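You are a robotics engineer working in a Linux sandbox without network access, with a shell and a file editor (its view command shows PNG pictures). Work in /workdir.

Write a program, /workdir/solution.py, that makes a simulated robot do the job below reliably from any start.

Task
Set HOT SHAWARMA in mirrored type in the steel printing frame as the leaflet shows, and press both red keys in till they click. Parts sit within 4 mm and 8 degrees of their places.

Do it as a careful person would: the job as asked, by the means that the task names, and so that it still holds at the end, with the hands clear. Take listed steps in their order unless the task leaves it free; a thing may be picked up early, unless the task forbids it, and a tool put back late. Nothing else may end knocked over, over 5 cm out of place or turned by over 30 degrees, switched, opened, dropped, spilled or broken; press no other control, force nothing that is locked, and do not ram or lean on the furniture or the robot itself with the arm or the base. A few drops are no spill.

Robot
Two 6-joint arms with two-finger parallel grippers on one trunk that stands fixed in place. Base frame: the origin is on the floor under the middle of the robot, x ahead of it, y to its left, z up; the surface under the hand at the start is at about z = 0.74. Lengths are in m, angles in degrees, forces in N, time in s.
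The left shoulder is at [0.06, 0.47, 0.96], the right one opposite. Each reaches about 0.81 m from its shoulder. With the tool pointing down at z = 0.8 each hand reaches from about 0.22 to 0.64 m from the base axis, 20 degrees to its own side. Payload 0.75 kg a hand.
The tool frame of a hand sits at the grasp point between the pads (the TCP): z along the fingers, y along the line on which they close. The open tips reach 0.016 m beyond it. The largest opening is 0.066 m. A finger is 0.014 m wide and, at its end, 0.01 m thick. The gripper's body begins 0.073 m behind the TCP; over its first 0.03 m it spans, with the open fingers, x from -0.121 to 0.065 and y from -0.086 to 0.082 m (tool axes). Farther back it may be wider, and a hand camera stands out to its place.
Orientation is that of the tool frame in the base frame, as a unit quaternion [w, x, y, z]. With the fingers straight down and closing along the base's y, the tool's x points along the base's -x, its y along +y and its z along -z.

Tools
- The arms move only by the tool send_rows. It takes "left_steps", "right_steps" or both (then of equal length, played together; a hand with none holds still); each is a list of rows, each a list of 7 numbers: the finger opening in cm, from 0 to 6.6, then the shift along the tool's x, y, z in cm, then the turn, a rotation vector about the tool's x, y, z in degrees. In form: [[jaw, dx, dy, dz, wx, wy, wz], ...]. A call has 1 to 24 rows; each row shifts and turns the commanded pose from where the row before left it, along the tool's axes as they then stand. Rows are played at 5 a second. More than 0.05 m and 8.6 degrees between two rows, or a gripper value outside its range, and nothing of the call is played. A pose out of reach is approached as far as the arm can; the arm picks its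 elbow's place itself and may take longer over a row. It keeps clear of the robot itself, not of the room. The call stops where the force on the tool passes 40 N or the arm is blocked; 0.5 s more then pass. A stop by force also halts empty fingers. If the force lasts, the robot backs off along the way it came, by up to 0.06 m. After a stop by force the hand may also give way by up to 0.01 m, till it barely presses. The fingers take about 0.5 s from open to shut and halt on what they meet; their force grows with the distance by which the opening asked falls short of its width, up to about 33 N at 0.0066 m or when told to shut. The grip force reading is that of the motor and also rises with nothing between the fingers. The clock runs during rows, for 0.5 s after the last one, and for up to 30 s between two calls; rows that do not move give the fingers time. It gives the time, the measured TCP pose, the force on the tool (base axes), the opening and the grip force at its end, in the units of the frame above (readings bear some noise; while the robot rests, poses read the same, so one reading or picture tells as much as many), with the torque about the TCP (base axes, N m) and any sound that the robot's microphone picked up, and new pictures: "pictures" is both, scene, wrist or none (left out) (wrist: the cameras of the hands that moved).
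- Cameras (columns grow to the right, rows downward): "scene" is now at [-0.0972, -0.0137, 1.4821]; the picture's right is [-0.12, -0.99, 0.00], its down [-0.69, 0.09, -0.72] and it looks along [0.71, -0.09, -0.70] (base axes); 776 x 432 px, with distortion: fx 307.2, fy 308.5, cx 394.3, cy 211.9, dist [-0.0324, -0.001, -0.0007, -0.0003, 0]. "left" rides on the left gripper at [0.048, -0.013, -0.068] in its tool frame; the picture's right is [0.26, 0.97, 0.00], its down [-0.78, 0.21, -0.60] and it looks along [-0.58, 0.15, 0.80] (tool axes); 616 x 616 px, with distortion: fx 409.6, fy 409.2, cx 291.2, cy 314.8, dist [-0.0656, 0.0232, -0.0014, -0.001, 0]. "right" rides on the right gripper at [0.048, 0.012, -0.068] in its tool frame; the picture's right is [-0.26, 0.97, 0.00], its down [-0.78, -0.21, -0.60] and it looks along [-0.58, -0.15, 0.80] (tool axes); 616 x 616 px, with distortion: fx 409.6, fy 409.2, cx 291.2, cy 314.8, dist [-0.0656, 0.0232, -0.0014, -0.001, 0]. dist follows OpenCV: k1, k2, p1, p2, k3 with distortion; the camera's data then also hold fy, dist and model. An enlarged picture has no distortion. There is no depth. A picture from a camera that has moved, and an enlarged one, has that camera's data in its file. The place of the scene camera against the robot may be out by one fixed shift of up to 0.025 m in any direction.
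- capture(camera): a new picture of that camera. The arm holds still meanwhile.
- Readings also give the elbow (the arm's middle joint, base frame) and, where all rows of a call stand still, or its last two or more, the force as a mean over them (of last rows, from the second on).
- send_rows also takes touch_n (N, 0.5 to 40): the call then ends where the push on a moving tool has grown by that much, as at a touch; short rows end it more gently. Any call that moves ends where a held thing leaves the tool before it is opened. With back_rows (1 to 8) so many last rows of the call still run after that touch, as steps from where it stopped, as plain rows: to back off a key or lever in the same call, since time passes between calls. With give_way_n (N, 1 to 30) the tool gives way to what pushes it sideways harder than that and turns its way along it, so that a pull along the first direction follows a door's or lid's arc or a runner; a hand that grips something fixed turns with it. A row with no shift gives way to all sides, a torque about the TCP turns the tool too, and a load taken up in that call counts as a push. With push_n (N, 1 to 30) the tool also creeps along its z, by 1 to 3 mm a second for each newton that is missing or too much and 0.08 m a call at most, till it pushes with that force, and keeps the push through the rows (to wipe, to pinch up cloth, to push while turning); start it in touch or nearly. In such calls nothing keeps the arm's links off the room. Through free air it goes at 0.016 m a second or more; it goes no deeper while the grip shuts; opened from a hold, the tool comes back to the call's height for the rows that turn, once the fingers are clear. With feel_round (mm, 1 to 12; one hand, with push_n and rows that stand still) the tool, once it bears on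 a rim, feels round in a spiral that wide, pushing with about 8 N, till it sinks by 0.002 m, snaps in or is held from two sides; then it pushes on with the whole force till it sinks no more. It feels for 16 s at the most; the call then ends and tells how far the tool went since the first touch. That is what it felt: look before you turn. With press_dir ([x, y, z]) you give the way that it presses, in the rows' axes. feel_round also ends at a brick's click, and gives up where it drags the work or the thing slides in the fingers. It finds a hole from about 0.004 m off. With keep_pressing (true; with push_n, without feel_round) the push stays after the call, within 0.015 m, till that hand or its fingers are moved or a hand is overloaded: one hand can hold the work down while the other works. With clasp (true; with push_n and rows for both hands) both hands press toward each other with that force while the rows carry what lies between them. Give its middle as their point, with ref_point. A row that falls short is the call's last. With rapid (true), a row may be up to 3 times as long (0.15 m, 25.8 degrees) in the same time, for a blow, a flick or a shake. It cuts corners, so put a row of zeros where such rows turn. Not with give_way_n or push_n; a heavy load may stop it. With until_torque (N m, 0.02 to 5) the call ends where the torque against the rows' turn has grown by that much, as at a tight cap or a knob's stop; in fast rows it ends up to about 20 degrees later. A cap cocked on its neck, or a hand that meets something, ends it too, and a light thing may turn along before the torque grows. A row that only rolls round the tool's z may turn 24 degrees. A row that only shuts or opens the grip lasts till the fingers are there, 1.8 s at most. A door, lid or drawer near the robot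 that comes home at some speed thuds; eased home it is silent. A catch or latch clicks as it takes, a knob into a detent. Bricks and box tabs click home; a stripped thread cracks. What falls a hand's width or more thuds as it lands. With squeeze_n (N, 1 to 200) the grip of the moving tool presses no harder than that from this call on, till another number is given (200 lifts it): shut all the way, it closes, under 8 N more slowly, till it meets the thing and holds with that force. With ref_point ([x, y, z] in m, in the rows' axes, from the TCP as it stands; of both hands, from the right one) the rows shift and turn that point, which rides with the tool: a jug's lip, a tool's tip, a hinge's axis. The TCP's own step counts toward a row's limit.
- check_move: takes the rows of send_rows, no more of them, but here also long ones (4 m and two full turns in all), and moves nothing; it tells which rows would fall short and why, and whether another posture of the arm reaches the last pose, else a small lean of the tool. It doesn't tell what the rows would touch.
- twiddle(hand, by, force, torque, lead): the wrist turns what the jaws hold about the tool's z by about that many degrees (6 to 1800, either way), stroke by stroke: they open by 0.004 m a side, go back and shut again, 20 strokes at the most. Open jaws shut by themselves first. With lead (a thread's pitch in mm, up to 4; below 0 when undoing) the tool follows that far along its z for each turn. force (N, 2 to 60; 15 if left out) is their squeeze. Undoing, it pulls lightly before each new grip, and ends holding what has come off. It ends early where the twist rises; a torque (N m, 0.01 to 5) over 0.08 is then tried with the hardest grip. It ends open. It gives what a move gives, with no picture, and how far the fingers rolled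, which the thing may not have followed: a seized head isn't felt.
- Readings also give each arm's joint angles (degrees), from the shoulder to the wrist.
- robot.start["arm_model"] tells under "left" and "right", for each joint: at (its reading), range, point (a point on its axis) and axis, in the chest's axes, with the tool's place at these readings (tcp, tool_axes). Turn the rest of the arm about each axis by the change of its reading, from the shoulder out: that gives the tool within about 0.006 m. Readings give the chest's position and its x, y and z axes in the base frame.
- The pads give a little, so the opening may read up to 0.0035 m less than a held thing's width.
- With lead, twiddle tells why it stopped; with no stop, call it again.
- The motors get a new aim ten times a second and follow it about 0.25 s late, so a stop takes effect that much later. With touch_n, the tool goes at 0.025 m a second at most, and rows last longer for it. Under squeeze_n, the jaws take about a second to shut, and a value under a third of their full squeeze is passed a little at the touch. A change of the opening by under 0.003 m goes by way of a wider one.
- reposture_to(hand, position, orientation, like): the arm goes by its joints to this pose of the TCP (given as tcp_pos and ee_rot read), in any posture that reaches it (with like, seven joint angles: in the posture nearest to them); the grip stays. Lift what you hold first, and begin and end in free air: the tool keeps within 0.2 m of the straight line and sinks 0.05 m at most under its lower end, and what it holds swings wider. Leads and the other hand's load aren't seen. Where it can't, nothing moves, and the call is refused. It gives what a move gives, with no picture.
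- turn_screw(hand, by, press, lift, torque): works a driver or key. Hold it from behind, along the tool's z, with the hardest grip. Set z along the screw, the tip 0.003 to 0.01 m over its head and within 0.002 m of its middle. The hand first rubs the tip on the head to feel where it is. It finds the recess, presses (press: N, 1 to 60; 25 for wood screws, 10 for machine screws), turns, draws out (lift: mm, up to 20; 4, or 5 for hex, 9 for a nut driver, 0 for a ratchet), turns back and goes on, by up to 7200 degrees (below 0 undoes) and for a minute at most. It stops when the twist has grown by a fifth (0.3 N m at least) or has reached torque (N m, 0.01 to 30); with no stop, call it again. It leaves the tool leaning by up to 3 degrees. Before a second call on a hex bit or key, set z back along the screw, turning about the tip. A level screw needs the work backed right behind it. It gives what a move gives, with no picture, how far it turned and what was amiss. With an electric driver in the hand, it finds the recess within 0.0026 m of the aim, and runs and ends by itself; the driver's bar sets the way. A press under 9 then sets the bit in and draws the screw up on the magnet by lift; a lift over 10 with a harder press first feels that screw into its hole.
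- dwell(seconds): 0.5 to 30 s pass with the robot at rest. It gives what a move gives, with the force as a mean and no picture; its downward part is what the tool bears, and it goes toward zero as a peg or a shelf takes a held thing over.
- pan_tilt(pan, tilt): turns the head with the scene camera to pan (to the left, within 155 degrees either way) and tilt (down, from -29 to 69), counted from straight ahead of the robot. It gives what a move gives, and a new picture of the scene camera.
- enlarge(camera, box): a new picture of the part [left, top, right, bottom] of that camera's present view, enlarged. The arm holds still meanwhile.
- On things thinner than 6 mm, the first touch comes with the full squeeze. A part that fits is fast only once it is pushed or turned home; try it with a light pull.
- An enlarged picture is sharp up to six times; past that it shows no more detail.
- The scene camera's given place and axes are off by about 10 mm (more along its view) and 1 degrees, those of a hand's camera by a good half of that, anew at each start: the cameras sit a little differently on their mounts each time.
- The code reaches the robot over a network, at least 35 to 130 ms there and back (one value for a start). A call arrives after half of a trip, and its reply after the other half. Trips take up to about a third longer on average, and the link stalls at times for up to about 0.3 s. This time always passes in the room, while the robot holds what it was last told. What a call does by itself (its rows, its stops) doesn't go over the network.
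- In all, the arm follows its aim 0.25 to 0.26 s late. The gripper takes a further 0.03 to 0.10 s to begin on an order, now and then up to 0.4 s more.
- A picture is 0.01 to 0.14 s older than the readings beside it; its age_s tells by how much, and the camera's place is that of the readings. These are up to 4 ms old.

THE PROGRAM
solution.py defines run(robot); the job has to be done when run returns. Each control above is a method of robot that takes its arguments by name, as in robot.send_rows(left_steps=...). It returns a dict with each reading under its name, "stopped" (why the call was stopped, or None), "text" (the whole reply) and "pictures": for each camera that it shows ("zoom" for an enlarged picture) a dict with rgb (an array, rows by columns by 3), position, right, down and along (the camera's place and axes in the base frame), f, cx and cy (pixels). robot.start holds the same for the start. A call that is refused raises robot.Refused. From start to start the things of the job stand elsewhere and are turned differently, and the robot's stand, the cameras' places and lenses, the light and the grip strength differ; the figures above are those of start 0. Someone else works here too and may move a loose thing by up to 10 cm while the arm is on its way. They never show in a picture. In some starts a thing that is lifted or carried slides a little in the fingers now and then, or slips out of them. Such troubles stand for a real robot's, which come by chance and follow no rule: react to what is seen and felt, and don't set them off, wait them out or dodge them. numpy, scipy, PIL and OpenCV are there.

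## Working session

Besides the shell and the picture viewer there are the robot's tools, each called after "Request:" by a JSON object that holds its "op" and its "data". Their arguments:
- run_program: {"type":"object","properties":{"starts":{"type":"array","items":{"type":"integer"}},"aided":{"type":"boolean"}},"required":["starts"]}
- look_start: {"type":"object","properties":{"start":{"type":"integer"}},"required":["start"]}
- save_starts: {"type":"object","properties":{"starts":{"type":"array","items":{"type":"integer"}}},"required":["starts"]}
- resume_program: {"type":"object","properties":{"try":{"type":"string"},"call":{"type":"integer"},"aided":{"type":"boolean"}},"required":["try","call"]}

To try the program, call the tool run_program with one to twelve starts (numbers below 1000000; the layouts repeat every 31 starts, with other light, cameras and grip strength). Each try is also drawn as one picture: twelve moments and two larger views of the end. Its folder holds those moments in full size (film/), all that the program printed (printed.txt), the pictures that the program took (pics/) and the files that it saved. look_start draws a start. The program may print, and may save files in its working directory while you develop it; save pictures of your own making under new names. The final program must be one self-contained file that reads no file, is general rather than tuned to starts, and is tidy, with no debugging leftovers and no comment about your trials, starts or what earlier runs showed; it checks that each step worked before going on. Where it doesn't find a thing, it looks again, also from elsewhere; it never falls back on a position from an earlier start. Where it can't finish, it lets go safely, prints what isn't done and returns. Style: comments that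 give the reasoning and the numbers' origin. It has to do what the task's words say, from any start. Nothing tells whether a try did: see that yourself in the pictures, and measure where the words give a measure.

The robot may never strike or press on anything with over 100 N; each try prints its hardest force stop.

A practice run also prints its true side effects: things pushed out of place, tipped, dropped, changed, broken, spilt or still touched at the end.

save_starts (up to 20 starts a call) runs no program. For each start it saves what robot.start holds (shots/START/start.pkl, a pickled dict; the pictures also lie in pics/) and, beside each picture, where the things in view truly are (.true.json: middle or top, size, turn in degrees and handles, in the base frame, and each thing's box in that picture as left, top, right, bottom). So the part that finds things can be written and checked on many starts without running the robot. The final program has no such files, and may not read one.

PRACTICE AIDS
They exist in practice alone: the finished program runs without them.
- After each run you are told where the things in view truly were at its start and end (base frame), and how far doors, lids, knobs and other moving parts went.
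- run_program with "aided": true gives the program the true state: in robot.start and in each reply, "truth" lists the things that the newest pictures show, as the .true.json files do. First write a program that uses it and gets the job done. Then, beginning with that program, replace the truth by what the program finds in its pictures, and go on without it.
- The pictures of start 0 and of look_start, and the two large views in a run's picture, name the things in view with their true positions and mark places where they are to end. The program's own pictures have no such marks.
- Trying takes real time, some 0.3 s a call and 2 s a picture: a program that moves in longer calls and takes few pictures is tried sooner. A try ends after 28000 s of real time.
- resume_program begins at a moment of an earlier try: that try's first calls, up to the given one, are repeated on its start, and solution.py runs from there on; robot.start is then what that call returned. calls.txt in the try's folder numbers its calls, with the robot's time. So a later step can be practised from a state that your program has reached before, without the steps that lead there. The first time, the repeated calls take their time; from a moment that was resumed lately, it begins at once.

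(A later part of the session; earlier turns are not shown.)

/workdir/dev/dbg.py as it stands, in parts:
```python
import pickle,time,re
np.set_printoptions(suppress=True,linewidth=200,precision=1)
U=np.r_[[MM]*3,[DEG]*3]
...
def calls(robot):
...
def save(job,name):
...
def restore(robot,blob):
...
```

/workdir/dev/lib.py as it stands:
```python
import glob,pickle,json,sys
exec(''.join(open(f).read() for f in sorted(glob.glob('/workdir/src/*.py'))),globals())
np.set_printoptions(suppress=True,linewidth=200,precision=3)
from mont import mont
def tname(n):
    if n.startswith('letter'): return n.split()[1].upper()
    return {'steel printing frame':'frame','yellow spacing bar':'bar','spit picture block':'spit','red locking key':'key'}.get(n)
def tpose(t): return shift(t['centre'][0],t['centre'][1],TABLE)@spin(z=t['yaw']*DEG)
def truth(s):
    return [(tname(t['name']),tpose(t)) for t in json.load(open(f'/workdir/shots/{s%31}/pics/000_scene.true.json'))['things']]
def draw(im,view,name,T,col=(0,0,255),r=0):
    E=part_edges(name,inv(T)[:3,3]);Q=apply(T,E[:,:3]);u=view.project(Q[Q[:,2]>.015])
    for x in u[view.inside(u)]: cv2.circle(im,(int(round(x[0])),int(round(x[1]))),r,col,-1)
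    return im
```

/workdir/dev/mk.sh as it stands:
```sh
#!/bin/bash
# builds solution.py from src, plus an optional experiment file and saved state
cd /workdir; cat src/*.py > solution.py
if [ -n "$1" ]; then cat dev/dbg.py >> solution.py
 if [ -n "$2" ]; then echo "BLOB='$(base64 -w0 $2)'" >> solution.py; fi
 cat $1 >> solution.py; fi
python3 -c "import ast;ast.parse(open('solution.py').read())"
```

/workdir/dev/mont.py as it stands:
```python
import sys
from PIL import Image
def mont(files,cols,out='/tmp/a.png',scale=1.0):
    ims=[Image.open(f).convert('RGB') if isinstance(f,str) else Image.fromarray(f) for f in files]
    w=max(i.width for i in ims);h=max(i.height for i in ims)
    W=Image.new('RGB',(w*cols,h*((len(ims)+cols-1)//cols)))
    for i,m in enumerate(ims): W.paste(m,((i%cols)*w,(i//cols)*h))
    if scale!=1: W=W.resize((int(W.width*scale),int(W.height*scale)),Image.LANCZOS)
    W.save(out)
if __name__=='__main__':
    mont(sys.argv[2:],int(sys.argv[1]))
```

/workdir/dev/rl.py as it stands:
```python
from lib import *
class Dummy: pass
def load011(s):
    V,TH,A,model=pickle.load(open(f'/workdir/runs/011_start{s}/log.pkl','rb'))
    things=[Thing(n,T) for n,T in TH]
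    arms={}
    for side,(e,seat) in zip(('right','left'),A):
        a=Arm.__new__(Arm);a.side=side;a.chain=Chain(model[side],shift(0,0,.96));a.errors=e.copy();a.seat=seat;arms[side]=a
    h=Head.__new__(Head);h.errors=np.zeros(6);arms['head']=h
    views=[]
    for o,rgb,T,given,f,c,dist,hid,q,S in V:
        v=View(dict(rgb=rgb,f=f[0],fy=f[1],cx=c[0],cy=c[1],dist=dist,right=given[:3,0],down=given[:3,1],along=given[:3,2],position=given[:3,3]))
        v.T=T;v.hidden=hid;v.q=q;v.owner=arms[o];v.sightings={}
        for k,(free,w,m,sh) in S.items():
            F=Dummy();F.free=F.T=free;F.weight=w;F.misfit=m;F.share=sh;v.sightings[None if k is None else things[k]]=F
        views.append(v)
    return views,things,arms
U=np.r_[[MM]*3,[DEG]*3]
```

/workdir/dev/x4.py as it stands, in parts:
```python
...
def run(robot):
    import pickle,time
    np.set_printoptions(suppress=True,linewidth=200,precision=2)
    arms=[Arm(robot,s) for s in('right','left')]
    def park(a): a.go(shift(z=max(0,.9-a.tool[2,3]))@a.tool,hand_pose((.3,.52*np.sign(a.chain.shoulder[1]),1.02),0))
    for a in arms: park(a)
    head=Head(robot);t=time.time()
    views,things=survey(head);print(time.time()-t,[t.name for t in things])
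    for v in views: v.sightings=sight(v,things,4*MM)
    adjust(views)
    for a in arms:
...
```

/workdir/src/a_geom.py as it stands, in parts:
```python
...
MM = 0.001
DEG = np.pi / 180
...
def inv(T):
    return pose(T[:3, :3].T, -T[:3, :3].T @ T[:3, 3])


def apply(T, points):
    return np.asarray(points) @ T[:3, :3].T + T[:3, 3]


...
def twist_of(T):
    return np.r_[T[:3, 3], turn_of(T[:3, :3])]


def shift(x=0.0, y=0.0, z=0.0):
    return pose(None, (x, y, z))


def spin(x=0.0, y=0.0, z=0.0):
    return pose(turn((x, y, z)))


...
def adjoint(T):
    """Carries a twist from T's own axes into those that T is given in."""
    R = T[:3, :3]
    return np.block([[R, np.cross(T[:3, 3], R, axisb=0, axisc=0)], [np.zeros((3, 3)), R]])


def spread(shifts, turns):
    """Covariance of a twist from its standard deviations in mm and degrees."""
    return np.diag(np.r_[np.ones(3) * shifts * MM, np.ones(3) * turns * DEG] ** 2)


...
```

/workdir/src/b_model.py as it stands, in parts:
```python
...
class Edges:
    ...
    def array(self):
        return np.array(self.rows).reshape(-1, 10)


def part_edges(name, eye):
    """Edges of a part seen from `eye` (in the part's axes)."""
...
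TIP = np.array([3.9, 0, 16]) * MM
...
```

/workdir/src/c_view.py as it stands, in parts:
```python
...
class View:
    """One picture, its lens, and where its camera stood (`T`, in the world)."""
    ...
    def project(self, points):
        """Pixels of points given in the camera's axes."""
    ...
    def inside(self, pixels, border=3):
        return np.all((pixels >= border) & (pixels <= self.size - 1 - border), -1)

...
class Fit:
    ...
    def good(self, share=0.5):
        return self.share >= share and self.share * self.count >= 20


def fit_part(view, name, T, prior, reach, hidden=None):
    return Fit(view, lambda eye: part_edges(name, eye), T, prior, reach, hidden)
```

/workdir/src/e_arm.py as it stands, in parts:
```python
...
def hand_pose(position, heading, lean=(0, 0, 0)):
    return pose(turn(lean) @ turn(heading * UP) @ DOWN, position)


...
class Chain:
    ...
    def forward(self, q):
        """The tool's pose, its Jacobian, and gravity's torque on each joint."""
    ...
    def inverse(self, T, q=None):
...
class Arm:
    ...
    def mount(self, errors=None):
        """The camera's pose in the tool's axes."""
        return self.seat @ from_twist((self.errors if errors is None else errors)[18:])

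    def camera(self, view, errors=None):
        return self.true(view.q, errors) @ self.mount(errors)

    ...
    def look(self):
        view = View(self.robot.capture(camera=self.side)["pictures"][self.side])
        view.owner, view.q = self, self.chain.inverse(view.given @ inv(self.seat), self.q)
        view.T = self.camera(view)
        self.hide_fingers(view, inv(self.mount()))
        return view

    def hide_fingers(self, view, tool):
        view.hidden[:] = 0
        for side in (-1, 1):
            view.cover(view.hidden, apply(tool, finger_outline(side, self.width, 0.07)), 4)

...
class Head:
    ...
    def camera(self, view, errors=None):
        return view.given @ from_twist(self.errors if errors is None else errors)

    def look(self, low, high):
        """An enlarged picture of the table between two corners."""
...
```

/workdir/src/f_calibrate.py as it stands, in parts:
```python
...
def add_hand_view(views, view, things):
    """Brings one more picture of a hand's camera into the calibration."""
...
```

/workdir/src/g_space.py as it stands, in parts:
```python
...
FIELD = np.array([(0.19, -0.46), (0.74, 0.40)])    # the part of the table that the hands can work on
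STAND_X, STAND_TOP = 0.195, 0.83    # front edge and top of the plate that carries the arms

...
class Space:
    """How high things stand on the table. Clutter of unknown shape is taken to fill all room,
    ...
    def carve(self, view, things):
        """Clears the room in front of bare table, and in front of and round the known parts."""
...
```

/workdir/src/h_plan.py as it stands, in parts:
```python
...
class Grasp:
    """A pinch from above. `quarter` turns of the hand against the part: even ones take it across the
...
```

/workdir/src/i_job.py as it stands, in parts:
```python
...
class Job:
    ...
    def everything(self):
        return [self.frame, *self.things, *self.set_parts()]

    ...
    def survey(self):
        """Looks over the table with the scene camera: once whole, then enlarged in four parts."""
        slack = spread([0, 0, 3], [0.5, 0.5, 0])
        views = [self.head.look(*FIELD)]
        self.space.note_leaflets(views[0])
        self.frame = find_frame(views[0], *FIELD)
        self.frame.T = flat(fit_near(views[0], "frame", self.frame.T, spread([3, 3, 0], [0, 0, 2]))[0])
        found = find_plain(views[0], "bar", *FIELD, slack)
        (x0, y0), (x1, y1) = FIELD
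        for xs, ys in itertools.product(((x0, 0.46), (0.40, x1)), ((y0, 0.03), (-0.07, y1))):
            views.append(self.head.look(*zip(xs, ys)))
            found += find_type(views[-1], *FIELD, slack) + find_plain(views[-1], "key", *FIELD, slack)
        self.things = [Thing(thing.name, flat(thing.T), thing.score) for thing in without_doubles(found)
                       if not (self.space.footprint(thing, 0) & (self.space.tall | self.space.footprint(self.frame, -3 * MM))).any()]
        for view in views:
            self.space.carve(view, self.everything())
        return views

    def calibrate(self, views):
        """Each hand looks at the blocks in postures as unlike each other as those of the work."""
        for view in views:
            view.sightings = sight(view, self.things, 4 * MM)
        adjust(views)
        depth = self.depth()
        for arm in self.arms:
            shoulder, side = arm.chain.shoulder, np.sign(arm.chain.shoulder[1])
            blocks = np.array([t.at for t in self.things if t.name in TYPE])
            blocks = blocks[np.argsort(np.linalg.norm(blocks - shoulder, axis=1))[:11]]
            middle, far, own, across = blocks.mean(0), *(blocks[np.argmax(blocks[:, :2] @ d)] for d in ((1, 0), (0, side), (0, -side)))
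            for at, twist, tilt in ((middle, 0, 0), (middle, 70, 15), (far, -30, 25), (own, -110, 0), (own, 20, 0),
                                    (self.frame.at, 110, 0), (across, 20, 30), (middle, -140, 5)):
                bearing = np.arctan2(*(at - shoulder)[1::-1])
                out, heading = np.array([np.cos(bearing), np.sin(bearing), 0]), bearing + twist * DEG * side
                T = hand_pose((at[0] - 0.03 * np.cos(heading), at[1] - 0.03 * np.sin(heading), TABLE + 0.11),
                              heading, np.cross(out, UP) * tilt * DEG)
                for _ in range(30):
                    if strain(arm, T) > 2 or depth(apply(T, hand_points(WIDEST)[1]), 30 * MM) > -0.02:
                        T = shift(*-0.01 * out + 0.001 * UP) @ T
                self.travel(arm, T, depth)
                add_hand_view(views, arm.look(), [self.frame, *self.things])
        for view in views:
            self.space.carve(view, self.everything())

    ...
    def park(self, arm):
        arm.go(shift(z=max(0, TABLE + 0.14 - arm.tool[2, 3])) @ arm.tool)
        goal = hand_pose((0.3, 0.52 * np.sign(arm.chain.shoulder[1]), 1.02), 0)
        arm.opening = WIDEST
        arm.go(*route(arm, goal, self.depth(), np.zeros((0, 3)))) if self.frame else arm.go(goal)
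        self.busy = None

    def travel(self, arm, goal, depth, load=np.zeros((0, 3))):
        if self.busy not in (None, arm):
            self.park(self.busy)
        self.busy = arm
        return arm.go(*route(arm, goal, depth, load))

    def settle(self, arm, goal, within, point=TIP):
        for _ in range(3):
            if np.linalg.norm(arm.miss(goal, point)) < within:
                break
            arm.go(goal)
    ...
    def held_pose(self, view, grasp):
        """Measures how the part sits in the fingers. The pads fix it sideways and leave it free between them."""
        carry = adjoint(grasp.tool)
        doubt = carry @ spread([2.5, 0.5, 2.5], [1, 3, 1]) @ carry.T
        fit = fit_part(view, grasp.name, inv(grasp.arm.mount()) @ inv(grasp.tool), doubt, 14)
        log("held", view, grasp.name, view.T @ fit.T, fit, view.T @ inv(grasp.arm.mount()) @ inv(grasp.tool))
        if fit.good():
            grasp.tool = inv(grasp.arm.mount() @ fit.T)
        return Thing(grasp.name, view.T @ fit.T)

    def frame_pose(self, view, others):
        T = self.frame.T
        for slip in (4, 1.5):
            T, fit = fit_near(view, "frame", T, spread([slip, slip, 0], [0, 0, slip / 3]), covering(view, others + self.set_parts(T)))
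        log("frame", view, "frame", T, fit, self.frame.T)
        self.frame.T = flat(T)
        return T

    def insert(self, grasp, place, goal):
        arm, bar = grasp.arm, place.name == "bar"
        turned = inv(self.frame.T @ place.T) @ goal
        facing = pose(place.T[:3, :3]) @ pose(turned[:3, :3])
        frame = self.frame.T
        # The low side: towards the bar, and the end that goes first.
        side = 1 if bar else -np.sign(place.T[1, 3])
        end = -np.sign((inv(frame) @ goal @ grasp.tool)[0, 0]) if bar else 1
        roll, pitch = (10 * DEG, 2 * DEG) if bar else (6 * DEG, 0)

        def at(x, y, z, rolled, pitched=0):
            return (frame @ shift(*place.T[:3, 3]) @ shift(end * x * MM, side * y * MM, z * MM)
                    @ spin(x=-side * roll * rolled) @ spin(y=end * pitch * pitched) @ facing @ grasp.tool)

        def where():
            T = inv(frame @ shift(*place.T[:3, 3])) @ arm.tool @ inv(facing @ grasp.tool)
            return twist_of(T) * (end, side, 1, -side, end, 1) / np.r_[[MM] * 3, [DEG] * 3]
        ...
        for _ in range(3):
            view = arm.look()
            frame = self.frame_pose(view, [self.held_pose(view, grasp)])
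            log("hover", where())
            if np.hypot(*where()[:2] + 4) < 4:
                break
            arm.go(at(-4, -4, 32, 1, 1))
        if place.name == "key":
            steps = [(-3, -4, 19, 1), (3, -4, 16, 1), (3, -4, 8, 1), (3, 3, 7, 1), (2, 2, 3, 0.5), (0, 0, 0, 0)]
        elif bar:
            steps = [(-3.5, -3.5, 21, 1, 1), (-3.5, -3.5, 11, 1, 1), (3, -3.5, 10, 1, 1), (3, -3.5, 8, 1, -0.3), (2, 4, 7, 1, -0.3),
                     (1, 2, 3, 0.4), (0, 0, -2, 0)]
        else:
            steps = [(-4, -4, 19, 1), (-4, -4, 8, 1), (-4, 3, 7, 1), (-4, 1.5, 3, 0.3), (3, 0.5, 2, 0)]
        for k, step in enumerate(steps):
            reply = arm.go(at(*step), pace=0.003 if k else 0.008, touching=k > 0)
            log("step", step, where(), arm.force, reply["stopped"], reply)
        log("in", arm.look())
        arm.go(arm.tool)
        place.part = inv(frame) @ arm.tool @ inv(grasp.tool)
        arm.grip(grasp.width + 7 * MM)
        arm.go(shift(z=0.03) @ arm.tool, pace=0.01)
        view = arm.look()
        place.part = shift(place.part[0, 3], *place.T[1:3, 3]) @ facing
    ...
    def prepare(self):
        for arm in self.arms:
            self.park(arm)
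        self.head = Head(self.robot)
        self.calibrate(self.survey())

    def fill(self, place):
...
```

View /tmp/a.png

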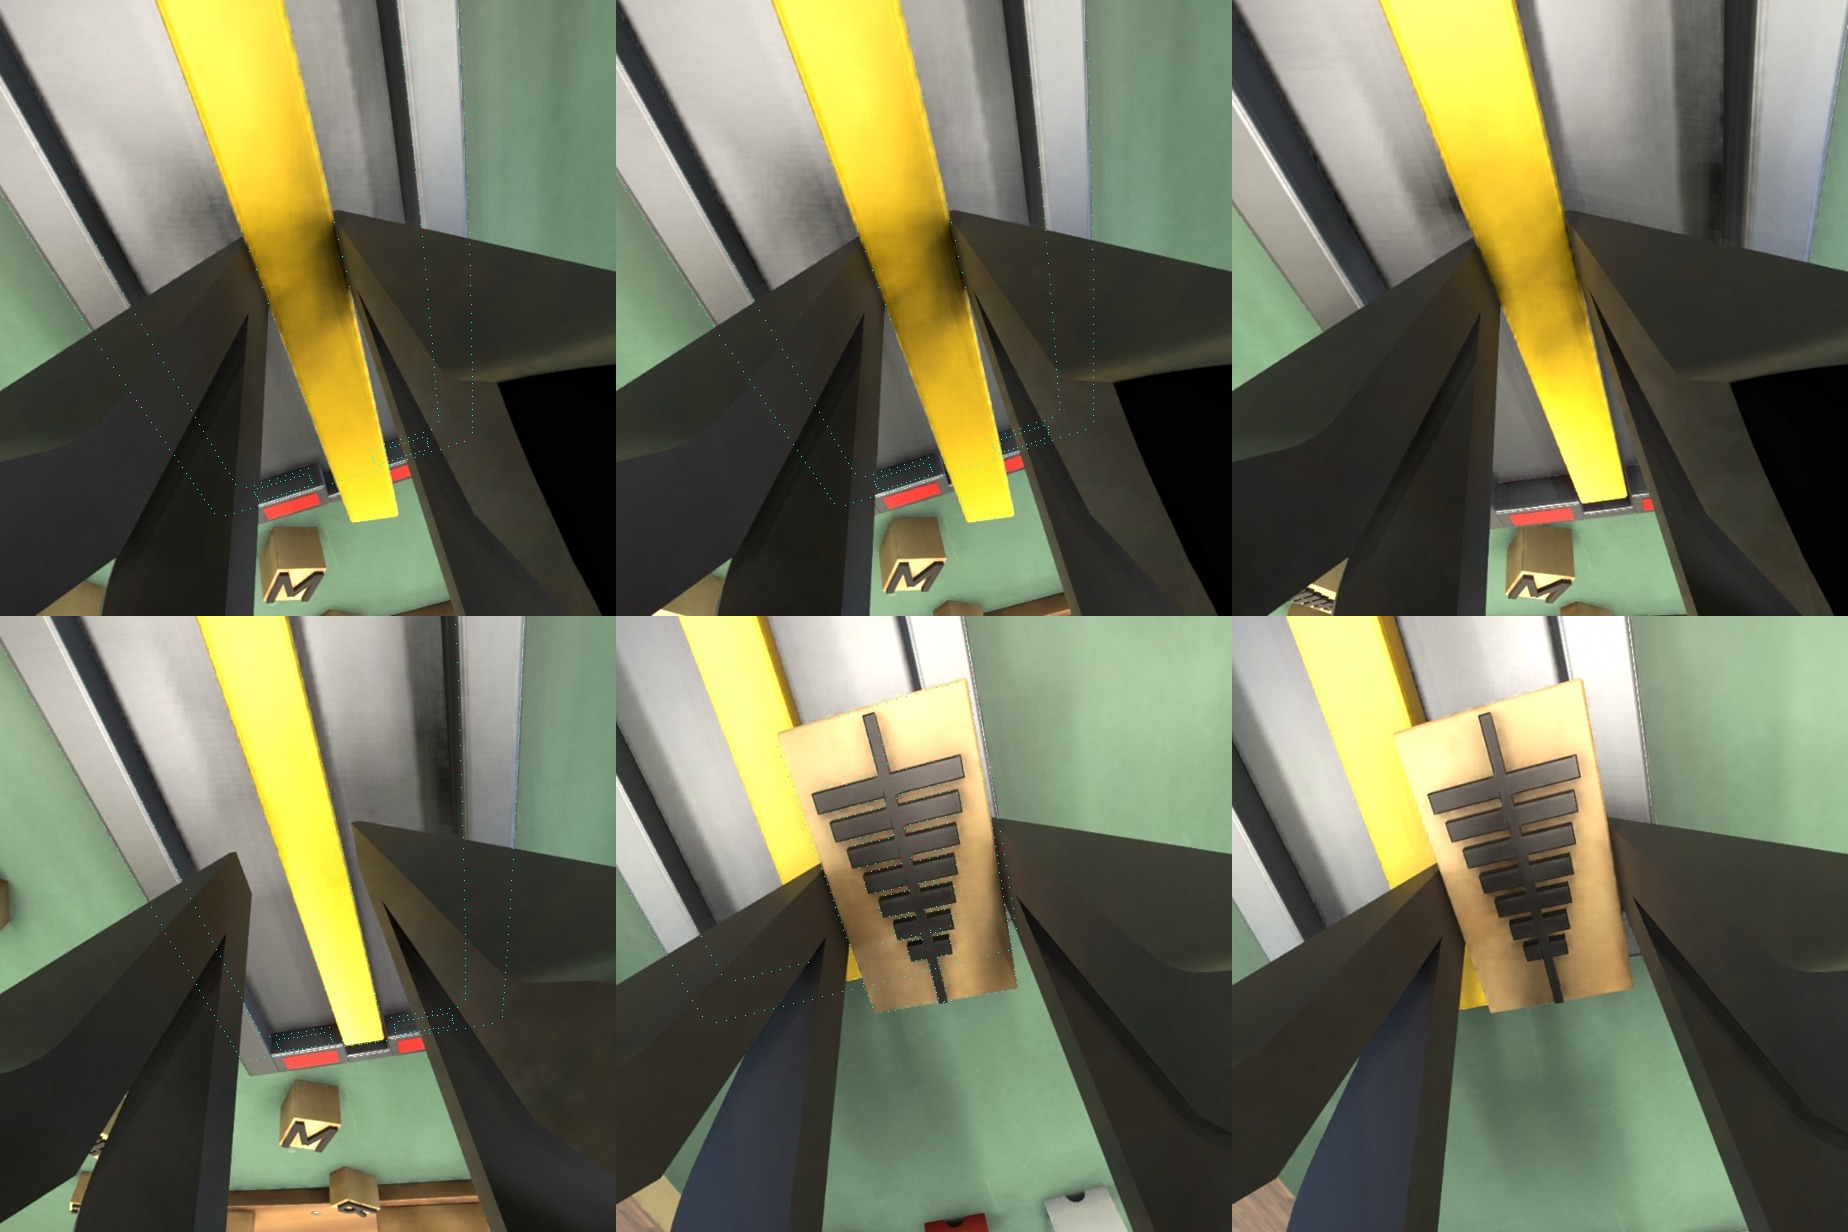

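```bash
cd /workdir/runs/012_start0 && python3 ../../dev/mont.py 3 v009.jpg v010.jpg v011.jpg v012.jpg v013.jpg v014.jpg; sed -n 40,75p calls.txt | cut -c1-150
```

```text
40 153.7 s send_rows
41 153.8 s capture
42 165.3 s send_rows
43 165.3 s capture
44 178.9 s send_rows
45 178.9 s capture
46 192.9 s send_rows
47 198.8 s send_rows
48 200.3 s send_rows
49 202.6 s send_rows
50 202.6 s capture
51 203.7 s send_rows
52 204.9 s send_rows
53 205.7 s send_rows
54 206.6 s send_rows
55 207.8 s send_rows
56 212.9 s send_rows
57 212.9 s capture
58 213.9 s send_rows
59 213.9 s capture
60 215.3 s send_rows
61 216.7 s send_rows
62 217.9 s send_rows
63 218.9 s send_rows
64 220.1 s send_rows
65 221.1 s send_rows
66 222.6 s send_rows
67 222.6 s capture
68 223.4 s send_rows
69 224.4 s send_rows
70 225.8 s send_rows
71 225.8 s capture
72 232.3 s send_rows
73 234.3 s send_rows
74 234.4 s capture
75 235.6 s send_rows
```

View /tmp/a.png

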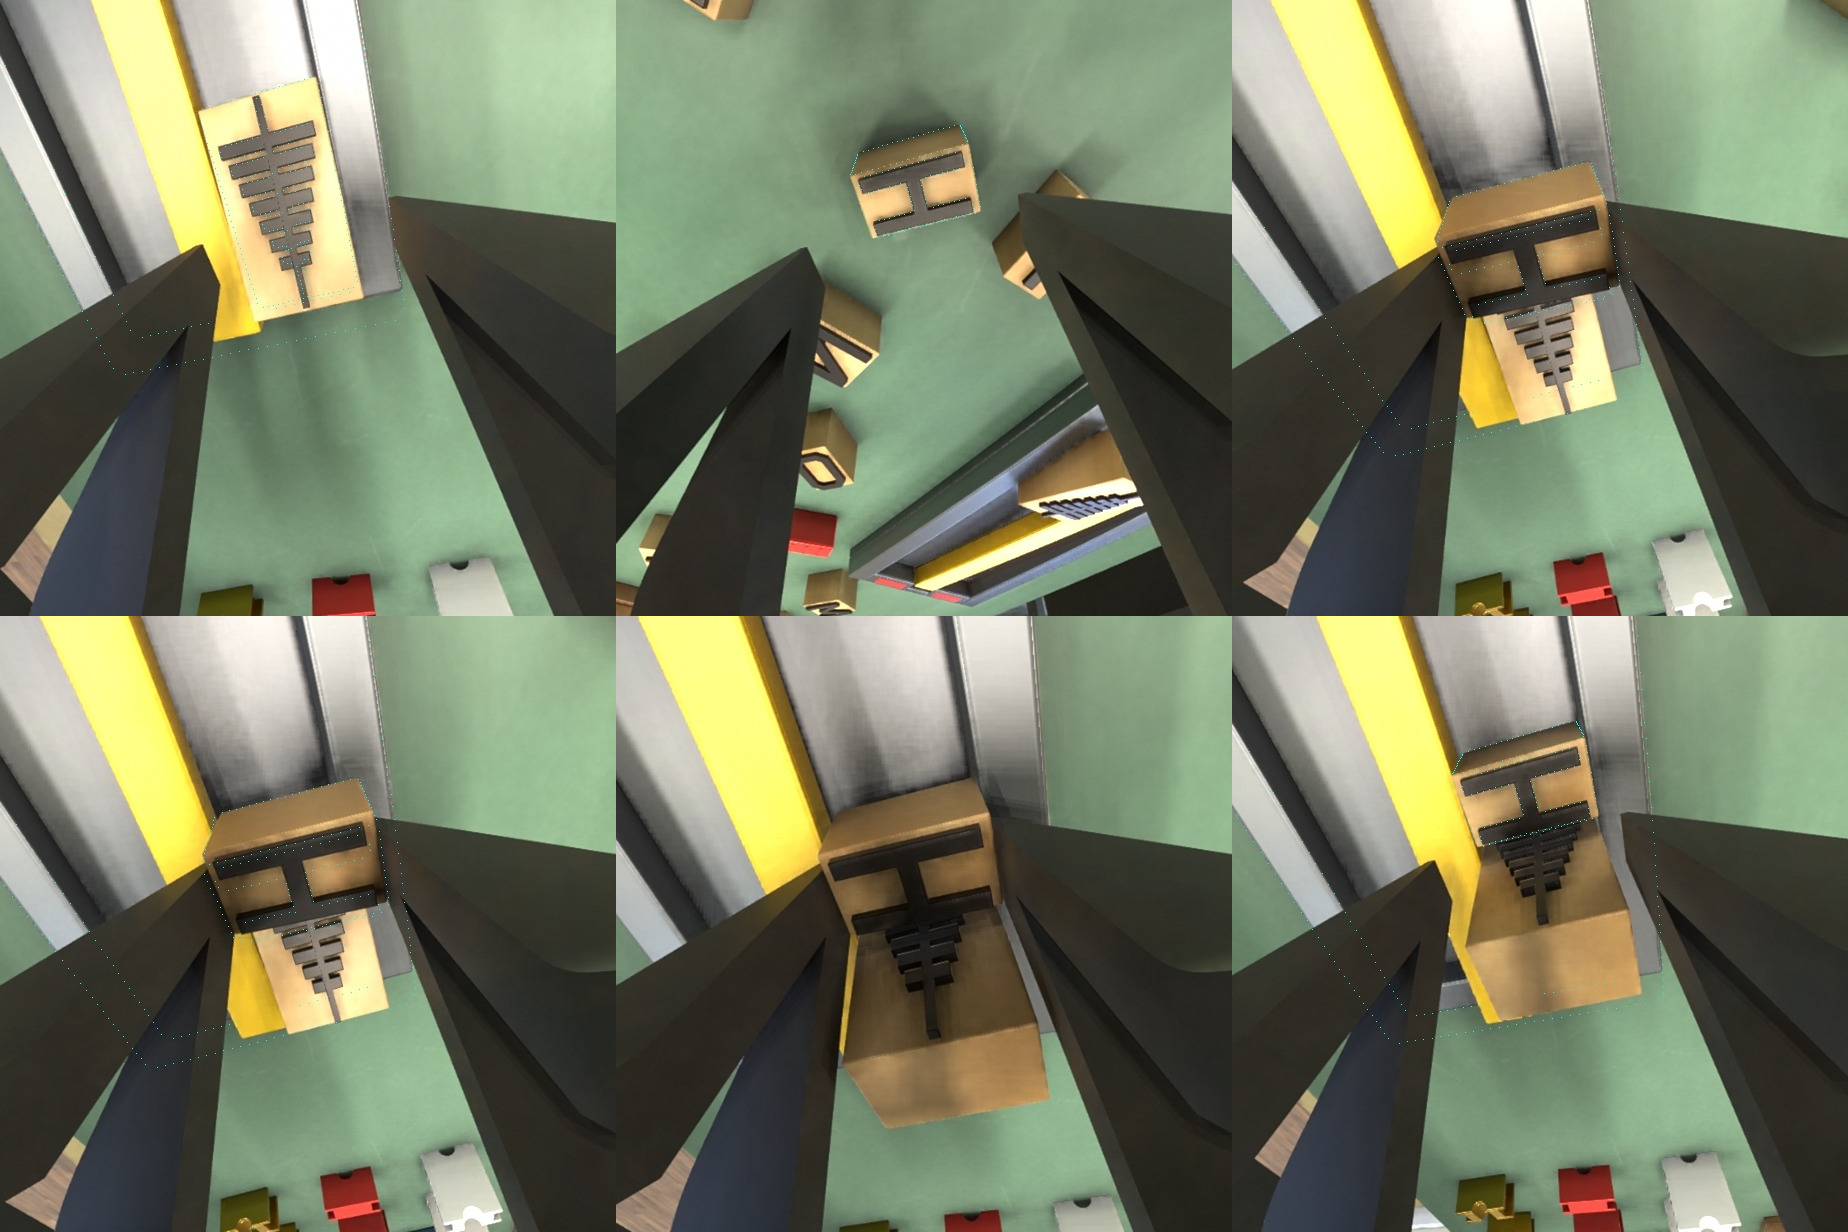

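```bash
cd /workdir/dev && cat >> rl.py <<'EOF'
import base64,os
from PIL import Image
exec(open('/workdir/dev/dbg.py').read().replace('precision=1','precision=2'))
def state(path): return restore(None,base64.b64encode(open(path,'rb').read()))
def picture(path,job=None):
    d=json.load(open(path.replace('.png','.json')));d['rgb']=np.array(Image.open(path).convert('RGB'))
    v=View(d)
    if job:
        side=path.split('_')[-1][:-4]
        if side in('right','left'):
            a=job.arms[side=='left'];v.owner=a;T=v.given@inv(a.seat);v.q=a.chain.inverse(T);v.T=a.camera(v)
        else: v.owner=job.head;v.T=job.head.camera(v)
    return v
def dots(im,view,name,seen,k=1,col=(0,255,255)):
    E=part_edges(name,inv(seen)[:3,3]);Q=apply(seen,E[:,:3]);u=view.project(Q[Q[:,2]>.015])
    for x in u[view.inside(u)]: cv2.circle(im,(int(round((x[0]+.5)*k-.5)),int(round((x[1]+.5)*k-.5))),1,col,-1)
    return im
EOF
ls ../runs/012_start0/pics | tail -32 | grep png | tr '\n' ' '; cat ../runs/012_start0/pics/1*right.json | head -c 700
cat > t28.py <<'EOF'
from rl import *
job=state('../runs/012_start0/p1.st');a=job.arms[0]
fs=sorted(glob.glob('../runs/012_start0/pics/*right.png'))
v=picture(fs[-4],job);a.width=.0287;a.hide_fingers(v,inv(a.mount()))
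g=Grasp(a,'H',0,0);carry=adjoint(g.tool);doubt=carry@spread([2.5,.5,2.5],[1,3,1])@carry.T
S=inv(a.mount())@inv(g.tool);R=[]
for x in(-6,-3,0,3,6):
  for z in(-3,0,3):
    f=fit_part(v,'H',S@shift(x*MM,0,z*MM),doubt,8);R.append(f);print(x,z,'%.2f'%f.share,twist_of(inv(S)@f.T)/U)
f=max(R,key=lambda f:f.share)
ims=[dots(cv2.resize(v.rgb,None,fx=2,fy=2),v,'H',T,2)[250:750,330:900] for T in(S,f.T)]
mont(ims,2)
EOF
python3 t28.py
```

```text
060_left.png 063_left.png 069_right.png 077_right.png 079_right.png 088_right.png 092_right.png 096_right.png 105_right.png 112_right.png 116_right.png 120_right.png 128_right.png 130_right.png 136_right.png 140_right.png {"position": [0.3522, -0.1804, 0.8829], "right": [0.958, -0.2773, 0.0728], "down": [-0.2828, -0.8714, 0.4009], "along": [-0.0478, -0.4047, -0.9132], "f": 409.6, "cx": 291.2, "cy": 314.8, "fy": 409.2, "dist": [-0.0656, 0.0232, -0.0014, -0.001, 0], "model": "radial", "age_s": 0.054}{"position": [0.3578, -0.1802, 0.8628], "right": [0.9629, -0.2698, -0.0063], "down": [-0.2413, -0.8714, 0.427], "along": [-0.1206, -0.4097, -0.9042], "f": 409.6, "cx": 291.2, "cy": 314.8, "fy": 409.2, "dist": [-0.0656, 0.0232, -0.0014, -0.001, 0], "model": "radial", "age_s": 0.035}{"position": [0.3594, -0.1793, 0.8917], "right": [0.9627, -0.2705, -0.0015], "down": [-0.2438, -0.8698, 0.4291], "along": [-0.1174, -0.41-6 -3 0.12 [-6.02 -0.23 -3.3   0.08 -1.11  0.04]
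-6 0 0.18 [-5.82  0.14  0.16 -0.24 -0.33 -0.05]
-6 3 0.30 [-6.01  0.42  3.52 -0.29  3.94 -0.24]
-3 -3 0.19 [-2.87 -0.46 -4.09 -0.12 -1.08  0.06]
-3 0 0.77 [ 0.14 -0.11 -2.97  0.16 -1.71  0.08]
-3 3 0.53 [-0.74 -0.38 -0.08 -0.12 -2.66  0.02]
0 -3 0.75 [ 0.16 -0.1  -3.04  0.17 -1.65  0.08]
0 0 0.42 [-0.47 -0.12 -1.93 -0.19  3.67 -0.13]
0 3 0.15 [-0.09 -0.15  3.69 -0.29 -0.38  0.28]
3 -3 0.44 [-0.37 -0.1  -2.28 -0.03  3.79 -0.07]
3 0 0.25 [1.41 0.36 0.4  0.19 4.61 0.04]
3 3 0.17 [ 2.78  0.55  3.38  0.09 -1.81  0.02]
6 -3 0.22 [ 4.25 -0.1  -2.15 -0.06  1.1   0.05]
6 0 0.11 [ 6.66 -0.13  0.76 -0.25 -1.69  0.29]
6 3 0.22 [10.1  -0.2  -0.41  0.01 -0.    0.03]
```

View /tmp/a.png

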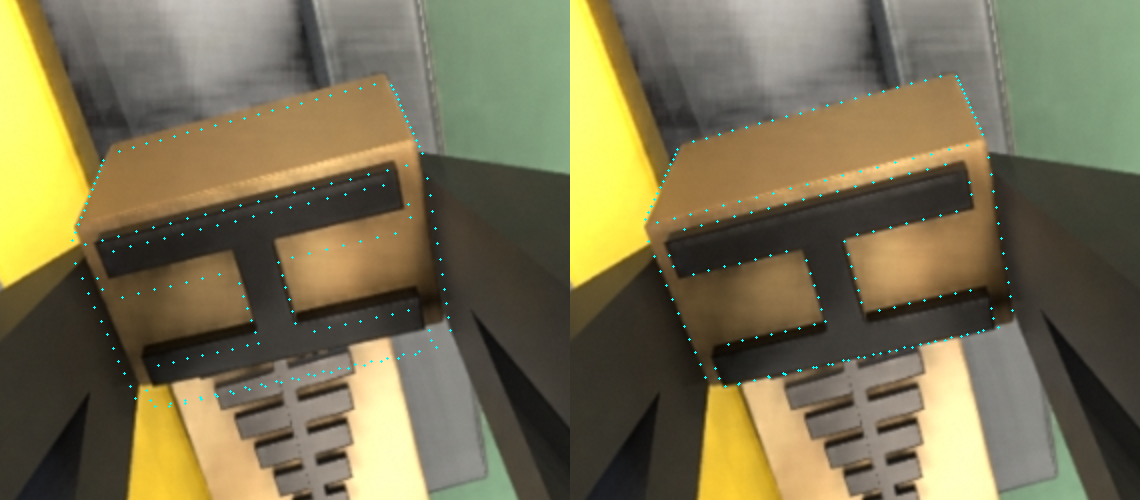

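```bash
cd /workdir && python3 - <<'EOF'
p='src/i_job.py';s=open(p).read()
s=s.replace('''        for view in views:
            self.space.carve(view, self.everything())

    # ---- moving about''','''        self.park(self.busy)
        # What was measured with the scene camera's errors still unknown is measured again.
        self.space = Space()
        self.survey()
        for view in views:
            self.space.carve(view, self.everything())

    # ---- moving about''')
s=s.replace("add_hand_view(views, arm.look(), [self.frame, *self.things])","add_hand_view(views, arm.look(), self.things)")
s=s.replace('''        fit = fit_part(view, grasp.name, inv(grasp.arm.mount()) @ inv(grasp.tool), doubt, 14)
''','''        fits = []
        # It may have slid or swung, so the search widens till the edges agree.
        for slid, swung in itertools.product((0, 2, -2, 4, -4, 6, -6, 9), (0, 5, -5)):
            moved = shift(-0.5 * slid * MM, 0, 0.85 * slid * MM) @ shift(*TIP) @ spin(y=swung * DEG) @ shift(*-TIP)
            fits.append(fit_part(view, grasp.name, inv(grasp.arm.mount()) @ moved @ inv(grasp.tool), doubt, 8))
            if fits[-1].good(0.8):
                break
        fit = max(fits, key=lambda fit: fit.share)
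''')
s=s.replace("for slip in (4, 1.5):","for slip in (2.5, 1):")
s=s.replace("(self.frame.at, 110, 0)","(middle, 130, 0)")
open(p,'w').write(s)
EOF
cat > dev/x5.py <<'EOF'
def run(robot):
    robot=calls(robot);t=time.time()
    job=Job(robot);job.prepare();print(time.time()-t,len(job.things),job.frame.at*1000);save(job,'cal')
    a=job.arms[0]
    for y in (0,-.2,-.35):
      for h in (0,150):
        out=[]
        for x in np.arange(.12,.29,.02):
            st=twist_of(inv(a.chain.forward(a.q)[0])@hand_pose((x,y,.94),h*DEG))
            r=robot.check_move(**{a.side+'_steps':[[3,*(st[:3]*100),*(st[3:]/DEG)]]+[[3,0,0,1,0,0,0]]*22})
            m=re.search(r'\(row (\d+): (.{0,40}); short by ([\d.]+)',r['text'])
            out.append('%d%s'%(940-(int(m[1])-1)*10+float(m[3])*1000,'' if 'body' in m[2] else '?') if m else '-')
        print(y,h,*out)
    for k,p in enumerate(job.places[:3]):
        job.fill(p);save(job,'p%d'%k)
EOF
dev/mk.sh dev/x5.py
```

```text
(no output)
```

Request:
{"op": "run_program", "data": {"starts": [0], "aided": true}}

```text
start 0: the program ran to its end; ended at 314 s after 168 calls; force stops 0; side effects: none; picture: runs/013_start0/film.png
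truly, at the start (base frame, m): steel printing frame middle [0.322, -0.143, 0.749], turned -89.0 degrees; yellow spacing bar middle [0.321, -0.339, 0.746], turned -40.0 degrees; spit picture block middle [0.553, -0.226, 0.752], turned 56.0 degrees; letter h block middle [0.538, 0.095, 0.752], turned -126.0 degrees; letter o block middle [0.447, -0.146, 0.752], turned -126.0 degrees; letter t block middle [0.442, -0.281, 0.752], turned -179.0 degrees; spit picture block middle [0.471, 0.011, 0.752], turned -67.0 degrees; letter s block middle [0.592, -0.15, 0.752], turned 66.0 degrees; letter h block middle [0.484, -0.271, 0.752], turned -40.0 degrees; letter a block middle [0.534, 0.013, 0.752], turned -38.0 degrees; letter w block middle [0.512, -0.152, 0.752], turned 170.0 degrees; letter a block middle [0.536, -0.355, 0.752], turned 150.0 degrees; letter r block middle [0.353, 0.122, 0.752], turned -141.0 degrees; letter m block middle [0.359, 0.012, 0.752], turned 150.0 degrees; letter a block middle [0.249, 0.106, 0.752], turned -42.0 degrees; red locking key middle [0.453, 0.074, 0.75], turned -168.0 degrees
truly, at the end (base frame, m): steel printing frame middle [0.323, -0.143, 0.749], turned -89.0 degrees; yellow spacing bar middle [0.322, -0.142, 0.752], turned 91.0 degrees; spit picture block middle [0.336, -0.194, 0.772], turned 12.0 degrees; letter h block middle [0.538, 0.095, 0.752], turned -126.0 degrees; letter o block middle [0.447, -0.146, 0.752], turned -126.0 degrees; letter t block middle [0.442, -0.281, 0.752], turned -179.0 degrees; spit picture block middle [0.471, 0.011, 0.752], turned -67.0 degrees; letter s block middle [0.592, -0.15, 0.752], turned 66.0 degrees; letter h block middle [0.35, -0.163, 0.763], turned -90.0 degrees; letter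 a block middle [0.534, 0.013, 0.752], turned -38.0 degrees; letter w block middle [0.512, -0.152, 0.752], turned 170.0 degrees; letter a block middle [0.536, -0.355, 0.752], turned 150.0 degrees; letter r block middle [0.353, 0.122, 0.752], turned -141.0 degrees; letter m block middle [0.359, 0.012, 0.752], turned 150.0 degrees; letter a block middle [0.249, 0.106, 0.752], turned -42.0 degrees; red locking key middle [0.453, 0.074, 0.75], turned -168.0 degrees
1 - - -
-0.35 150 916 905 874 852 815 785 746 742 -
plan bar 0.3 right 2 0.0
pick #1 bar 1.00/74 [ 2.8 -0.1  1.6 -0.2  0.1 -0.1]
at grasp [0.  0.1 0.2]
gripped [-0.5  0.3 -0. ] 15.0
held #2 bar 0.90/61 [-0.8 -0.1 -1.4  0.1  0.1  0. ]
frame #2 frame 0.72/98 [-0.8  0.4 -1.1  0.1  0.1  0.2]
hover [-7.3 -4.9 30.  10.2  2.4 -0.5]
step (-3.5, -3.5, 21, 1, 1) [-3.9 -2.3 22.1 10.   2.1  0.2] [-1.  -2.7  0.4]
step (-3.5, -3.5, 11, 1, 1) [-2.5 -3.  11.8  9.9  1.6  0.5] [-0.2 -1.1  3. ]
step (3, -3.5, 10, 1, 1) [-2.6 -2.3  9.8 10.3  2.5  0.5] [-3.  -6.5  4.5]
step (3, -3.5, 8, 1, -0.3) [-2.3 -0.8  8.   9.8 -0.3 -0.2] [ 1.9 -0.8  2.1]
step (2, 4, 7, 1, -0.3) [-2.5 -1.1  6.8 11.   0.1 -0.1] [-6.9 -8.3  9.3]
step (1, 2, 3, 0.4) [-2.3 -0.8  1.6  4.8  0.4 -0. ] [-1.5 -1.8  1.3]
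step (0, 0, -2, 0) [-2.  -0.5  1.   0.6 -0.1 -0.1] [-0.1 -2.5  6.2]
in #3
frame #4 frame 0.70/141 [-0.1 -0.1 -1.  -0.1 -0.1 -0. ]
placed #4 bar 0.97/76 [ 2.4  0.   1.2 -0.8  0.9 -0.1]
saved p0 call 128
plan spit 0.6 right 2 -5.0
pick #5 spit 0.96/341 [-0.1 -0.1  1.  -0.  -0.1 -0.2]
at grasp [-0.4 -0.5 -0.2]
gripped [-0.7 -0.4 -0.6] 28.9
held #6 spit 0.91/313 [ 0.8  0.1 -0.  -0.1 -0.8  0. ]
frame #6 frame 0.74/35 [ 0.2 -1.1 -1.4  0.1 -0.1 -0. ]
hover [-4.  -3.5 33.7  6.1  0.6  0.4]
step (-4, -4, 19, 1) [-3.3 -4.3 19.8  6.3  0.2 -0.1] [-0.9 -1.6  0.4]
step (-4, -4, 8, 1) [-6.  -5.8 12.   6.3  0.2 -0.2] [-4.2 -4.5 10.2]
step (-4, 3, 7, 1) [-6.6 -5.5 11.7  6.8  0.7 -0.2] [ 2.2  0.7 12.6]
step (-4, 1.5, 3, 0.3) [-7.  -5.5 12.5  2.5  0.9 -0.1] [-3.7 -3.5 16.3]
step (3, 0.5, 2, 0) [-6.6 -5.2 12.8  1.5  1.3  0.7] [-0.6  2.6 15.5]
in #7
frame #8 frame 0.72/67 [ 0.8  0.2 -1.5  0.3 -0.2  0.1]
placed #8 spit 0.15/341 [ 6.9 -0.5  0.1 -0.3 -0.3 -0.4]
saved p1 call 147
plan H 0.0 right 0 0.0
pick #9 H 0.94/185 [-0.2 -0.7  0.  -0.  -0.  -0.3]
at grasp [-0.5 -0.6 -0.6]
gripped [-1.6 -0.8 -1.1] 28.9
held #10 H 0.81/147 [-0.6  0.   1.   0.4  0.1  0.1]
frame #10 frame 0.82/120 [-0.3  1.1 -1.   0.1  0.1 -0.1]
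hover [-4.4 -1.5 35.3  5.5 -0.1  0.1]
step (-4, -4, 19, 1) [-4.  -5.6 19.8  6.   0.  -0.1] [-0.5  0.8  1.5]
step (-4, -4, 8, 1) [-3.9 -5.9 11.   6.3  0.1 -0.3] [-3.3 -2.7 14.9]
step (-4, 3, 7, 1) [-4.7 -4.1 11.1  6.7  0.5 -0.2] [3.1 1.3 2.6]
step (-4, 1.5, 3, 0.3) [-5.1 -2.7 11.3  2.5  0.5 -0.4] [-6.3 -6.1 18.3]
step (3, 0.5, 2, 0) [-5.3 -2.8 11.7  1.   1.2  0.2] [-4.5 -1.7 16.6]
in #11
frame #12 frame 0.86/155 [-0.2  0.  -0.7  0.1  0.  -0. ]
placed #12 H 0.17/184 [ 5.2  0.8  0.2 -0.5 -0.3  0.5]
saved p2 call 168
```

```bash
cd /workdir/runs/013_start0 && head -40 printed.txt
```

```text
369.8876144886017 18 [ 320.7 -146.4  740. ]
saved cal call 53
0 0 850 850 850 789 764 760 - - -
0 150 852 851 851 849 812 760 748 742 -
-0.2 0 850 849 849 810 762 761 - - -
-0.2 150 851 851 849 849 811 759 746 742 -
-0.35 0 916 897 858 810 762 761 - - -
-0.35 150 916 905 874 852 815 785 746 742 -
plan bar 0.3 right 2 0.0
pick #1 bar 1.00/74 [ 2.8 -0.1  1.6 -0.2  0.1 -0.1]
at grasp [0.  0.1 0.2]
gripped [-0.5  0.3 -0. ] 15.0
held #2 bar 0.90/61 [-0.8 -0.1 -1.4  0.1  0.1  0. ]
frame #2 frame 0.72/98 [-0.8  0.4 -1.1  0.1  0.1  0.2]
hover [-7.3 -4.9 30.  10.2  2.4 -0.5]
step (-3.5, -3.5, 21, 1, 1) [-3.9 -2.3 22.1 10.   2.1  0.2] [-1.  -2.7  0.4]
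step (-3.5, -3.5, 11, 1, 1) [-2.5 -3.  11.8  9.9  1.6  0.5] [-0.2 -1.1  3. ]
step (3, -3.5, 10, 1, 1) [-2.6 -2.3  9.8 10.3  2.5  0.5] [-3.  -6.5  4.5]
step (3, -3.5, 8, 1, -0.3) [-2.3 -0.8  8.   9.8 -0.3 -0.2] [ 1.9 -0.8  2.1]
step (2, 4, 7, 1, -0.3) [-2.5 -1.1  6.8 11.   0.1 -0.1] [-6.9 -8.3  9.3]
step (1, 2, 3, 0.4) [-2.3 -0.8  1.6  4.8  0.4 -0. ] [-1.5 -1.8  1.3]
step (0, 0, -2, 0) [-2.  -0.5  1.   0.6 -0.1 -0.1] [-0.1 -2.5  6.2]
in #3
frame #4 frame 0.70/141 [-0.1 -0.1 -1.  -0.1 -0.1 -0. ]
placed #4 bar 0.97/76 [ 2.4  0.   1.2 -0.8  0.9 -0.1]
saved p0 call 128
plan spit 0.6 right 2 -5.0
pick #5 spit 0.96/341 [-0.1 -0.1  1.  -0.  -0.1 -0.2]
at grasp [-0.4 -0.5 -0.2]
gripped [-0.7 -0.4 -0.6] 28.9
held #6 spit 0.91/313 [ 0.8  0.1 -0.  -0.1 -0.8  0. ]
frame #6 frame 0.74/35 [ 0.2 -1.1 -1.4  0.1 -0.1 -0. ]
hover [-4.  -3.5 33.7  6.1  0.6  0.4]
step (-4, -4, 19, 1) [-3.3 -4.3 19.8  6.3  0.2 -0.1] [-0.9 -1.6  0.4]
step (-4, -4, 8, 1) [-6.  -5.8 12.   6.3  0.2 -0.2] [-4.2 -4.5 10.2]
step (-4, 3, 7, 1) [-6.6 -5.5 11.7  6.8  0.7 -0.2] [ 2.2  0.7 12.6]
step (-4, 1.5, 3, 0.3) [-7.  -5.5 12.5  2.5  0.9 -0.1] [-3.7 -3.5 16.3]
step (3, 0.5, 2, 0) [-6.6 -5.2 12.8  1.5  1.3  0.7] [-0.6  2.6 15.5]
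in #7
frame #8 frame 0.72/67 [ 0.8  0.2 -1.5  0.3 -0.2  0.1]
```

```bash
cd /workdir && python3 - <<'EOF'
p='src/i_job.py';s=open(p).read()
s=s.replace("roll, pitch = (10 * DEG, 2 * DEG) if bar else (6 * DEG, 0)","roll, pitch = (15 * DEG, 2 * DEG) if bar else (11 * DEG, 0)")
s=s.replace("steps = [(-3, -4, 19, 1), (3, -4, 16, 1), (3, -4, 8, 1), (3, 3, 7, 1), (2, 2, 3, 0.5), (0, 0, 0, 0)]",
 "steps = [(-3, -4, 18, 1), (2, -4, 17, 1), (2, -4, 12, 1), (2, 3, 12, 1), (1.5, 2.5, 8, 0.4), (0.5, 1, 2, 0)]")
s=s.replace("steps = [(-4, -4, 19, 1), (-4, -4, 8, 1), (-4, 3, 7, 1), (-4, 1.5, 3, 0.3), (3, 0.5, 2, 0)]",
 "steps = [(-4, -4, 19, 1), (-4, -4, 12, 1), (-4, 3, 12, 1), (-4, 2.5, 8, 0.4), (-4, 1, 4, 0), (3, 0.5, 3.5, 0)]")
s=s.replace("touching=k > 0)","touching=k > 1 or place.name == 'key' and k > 0)")
open(p,'w').write(s)
p='src/g_space.py';s=open(p).read()
s=s.replace("STAND_X, STAND_TOP = 0.195, 0.83 ","STAND_X, STAND_TOP = 0.17, 0.832 ")
open(p,'w').write(s)
EOF
cat > dev/x6.py <<'EOF'
def run(robot):
    robot=calls(robot);job=restore(robot,BLOB)
    for k,p in enumerate(job.places):
        if p.part is None and (k<6 or k==14): job.fill(p);save(job,'p%d'%k)
EOF
dev/mk.sh dev/x6.py runs/013_start0/p0.st
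```

```text
(no output)
```

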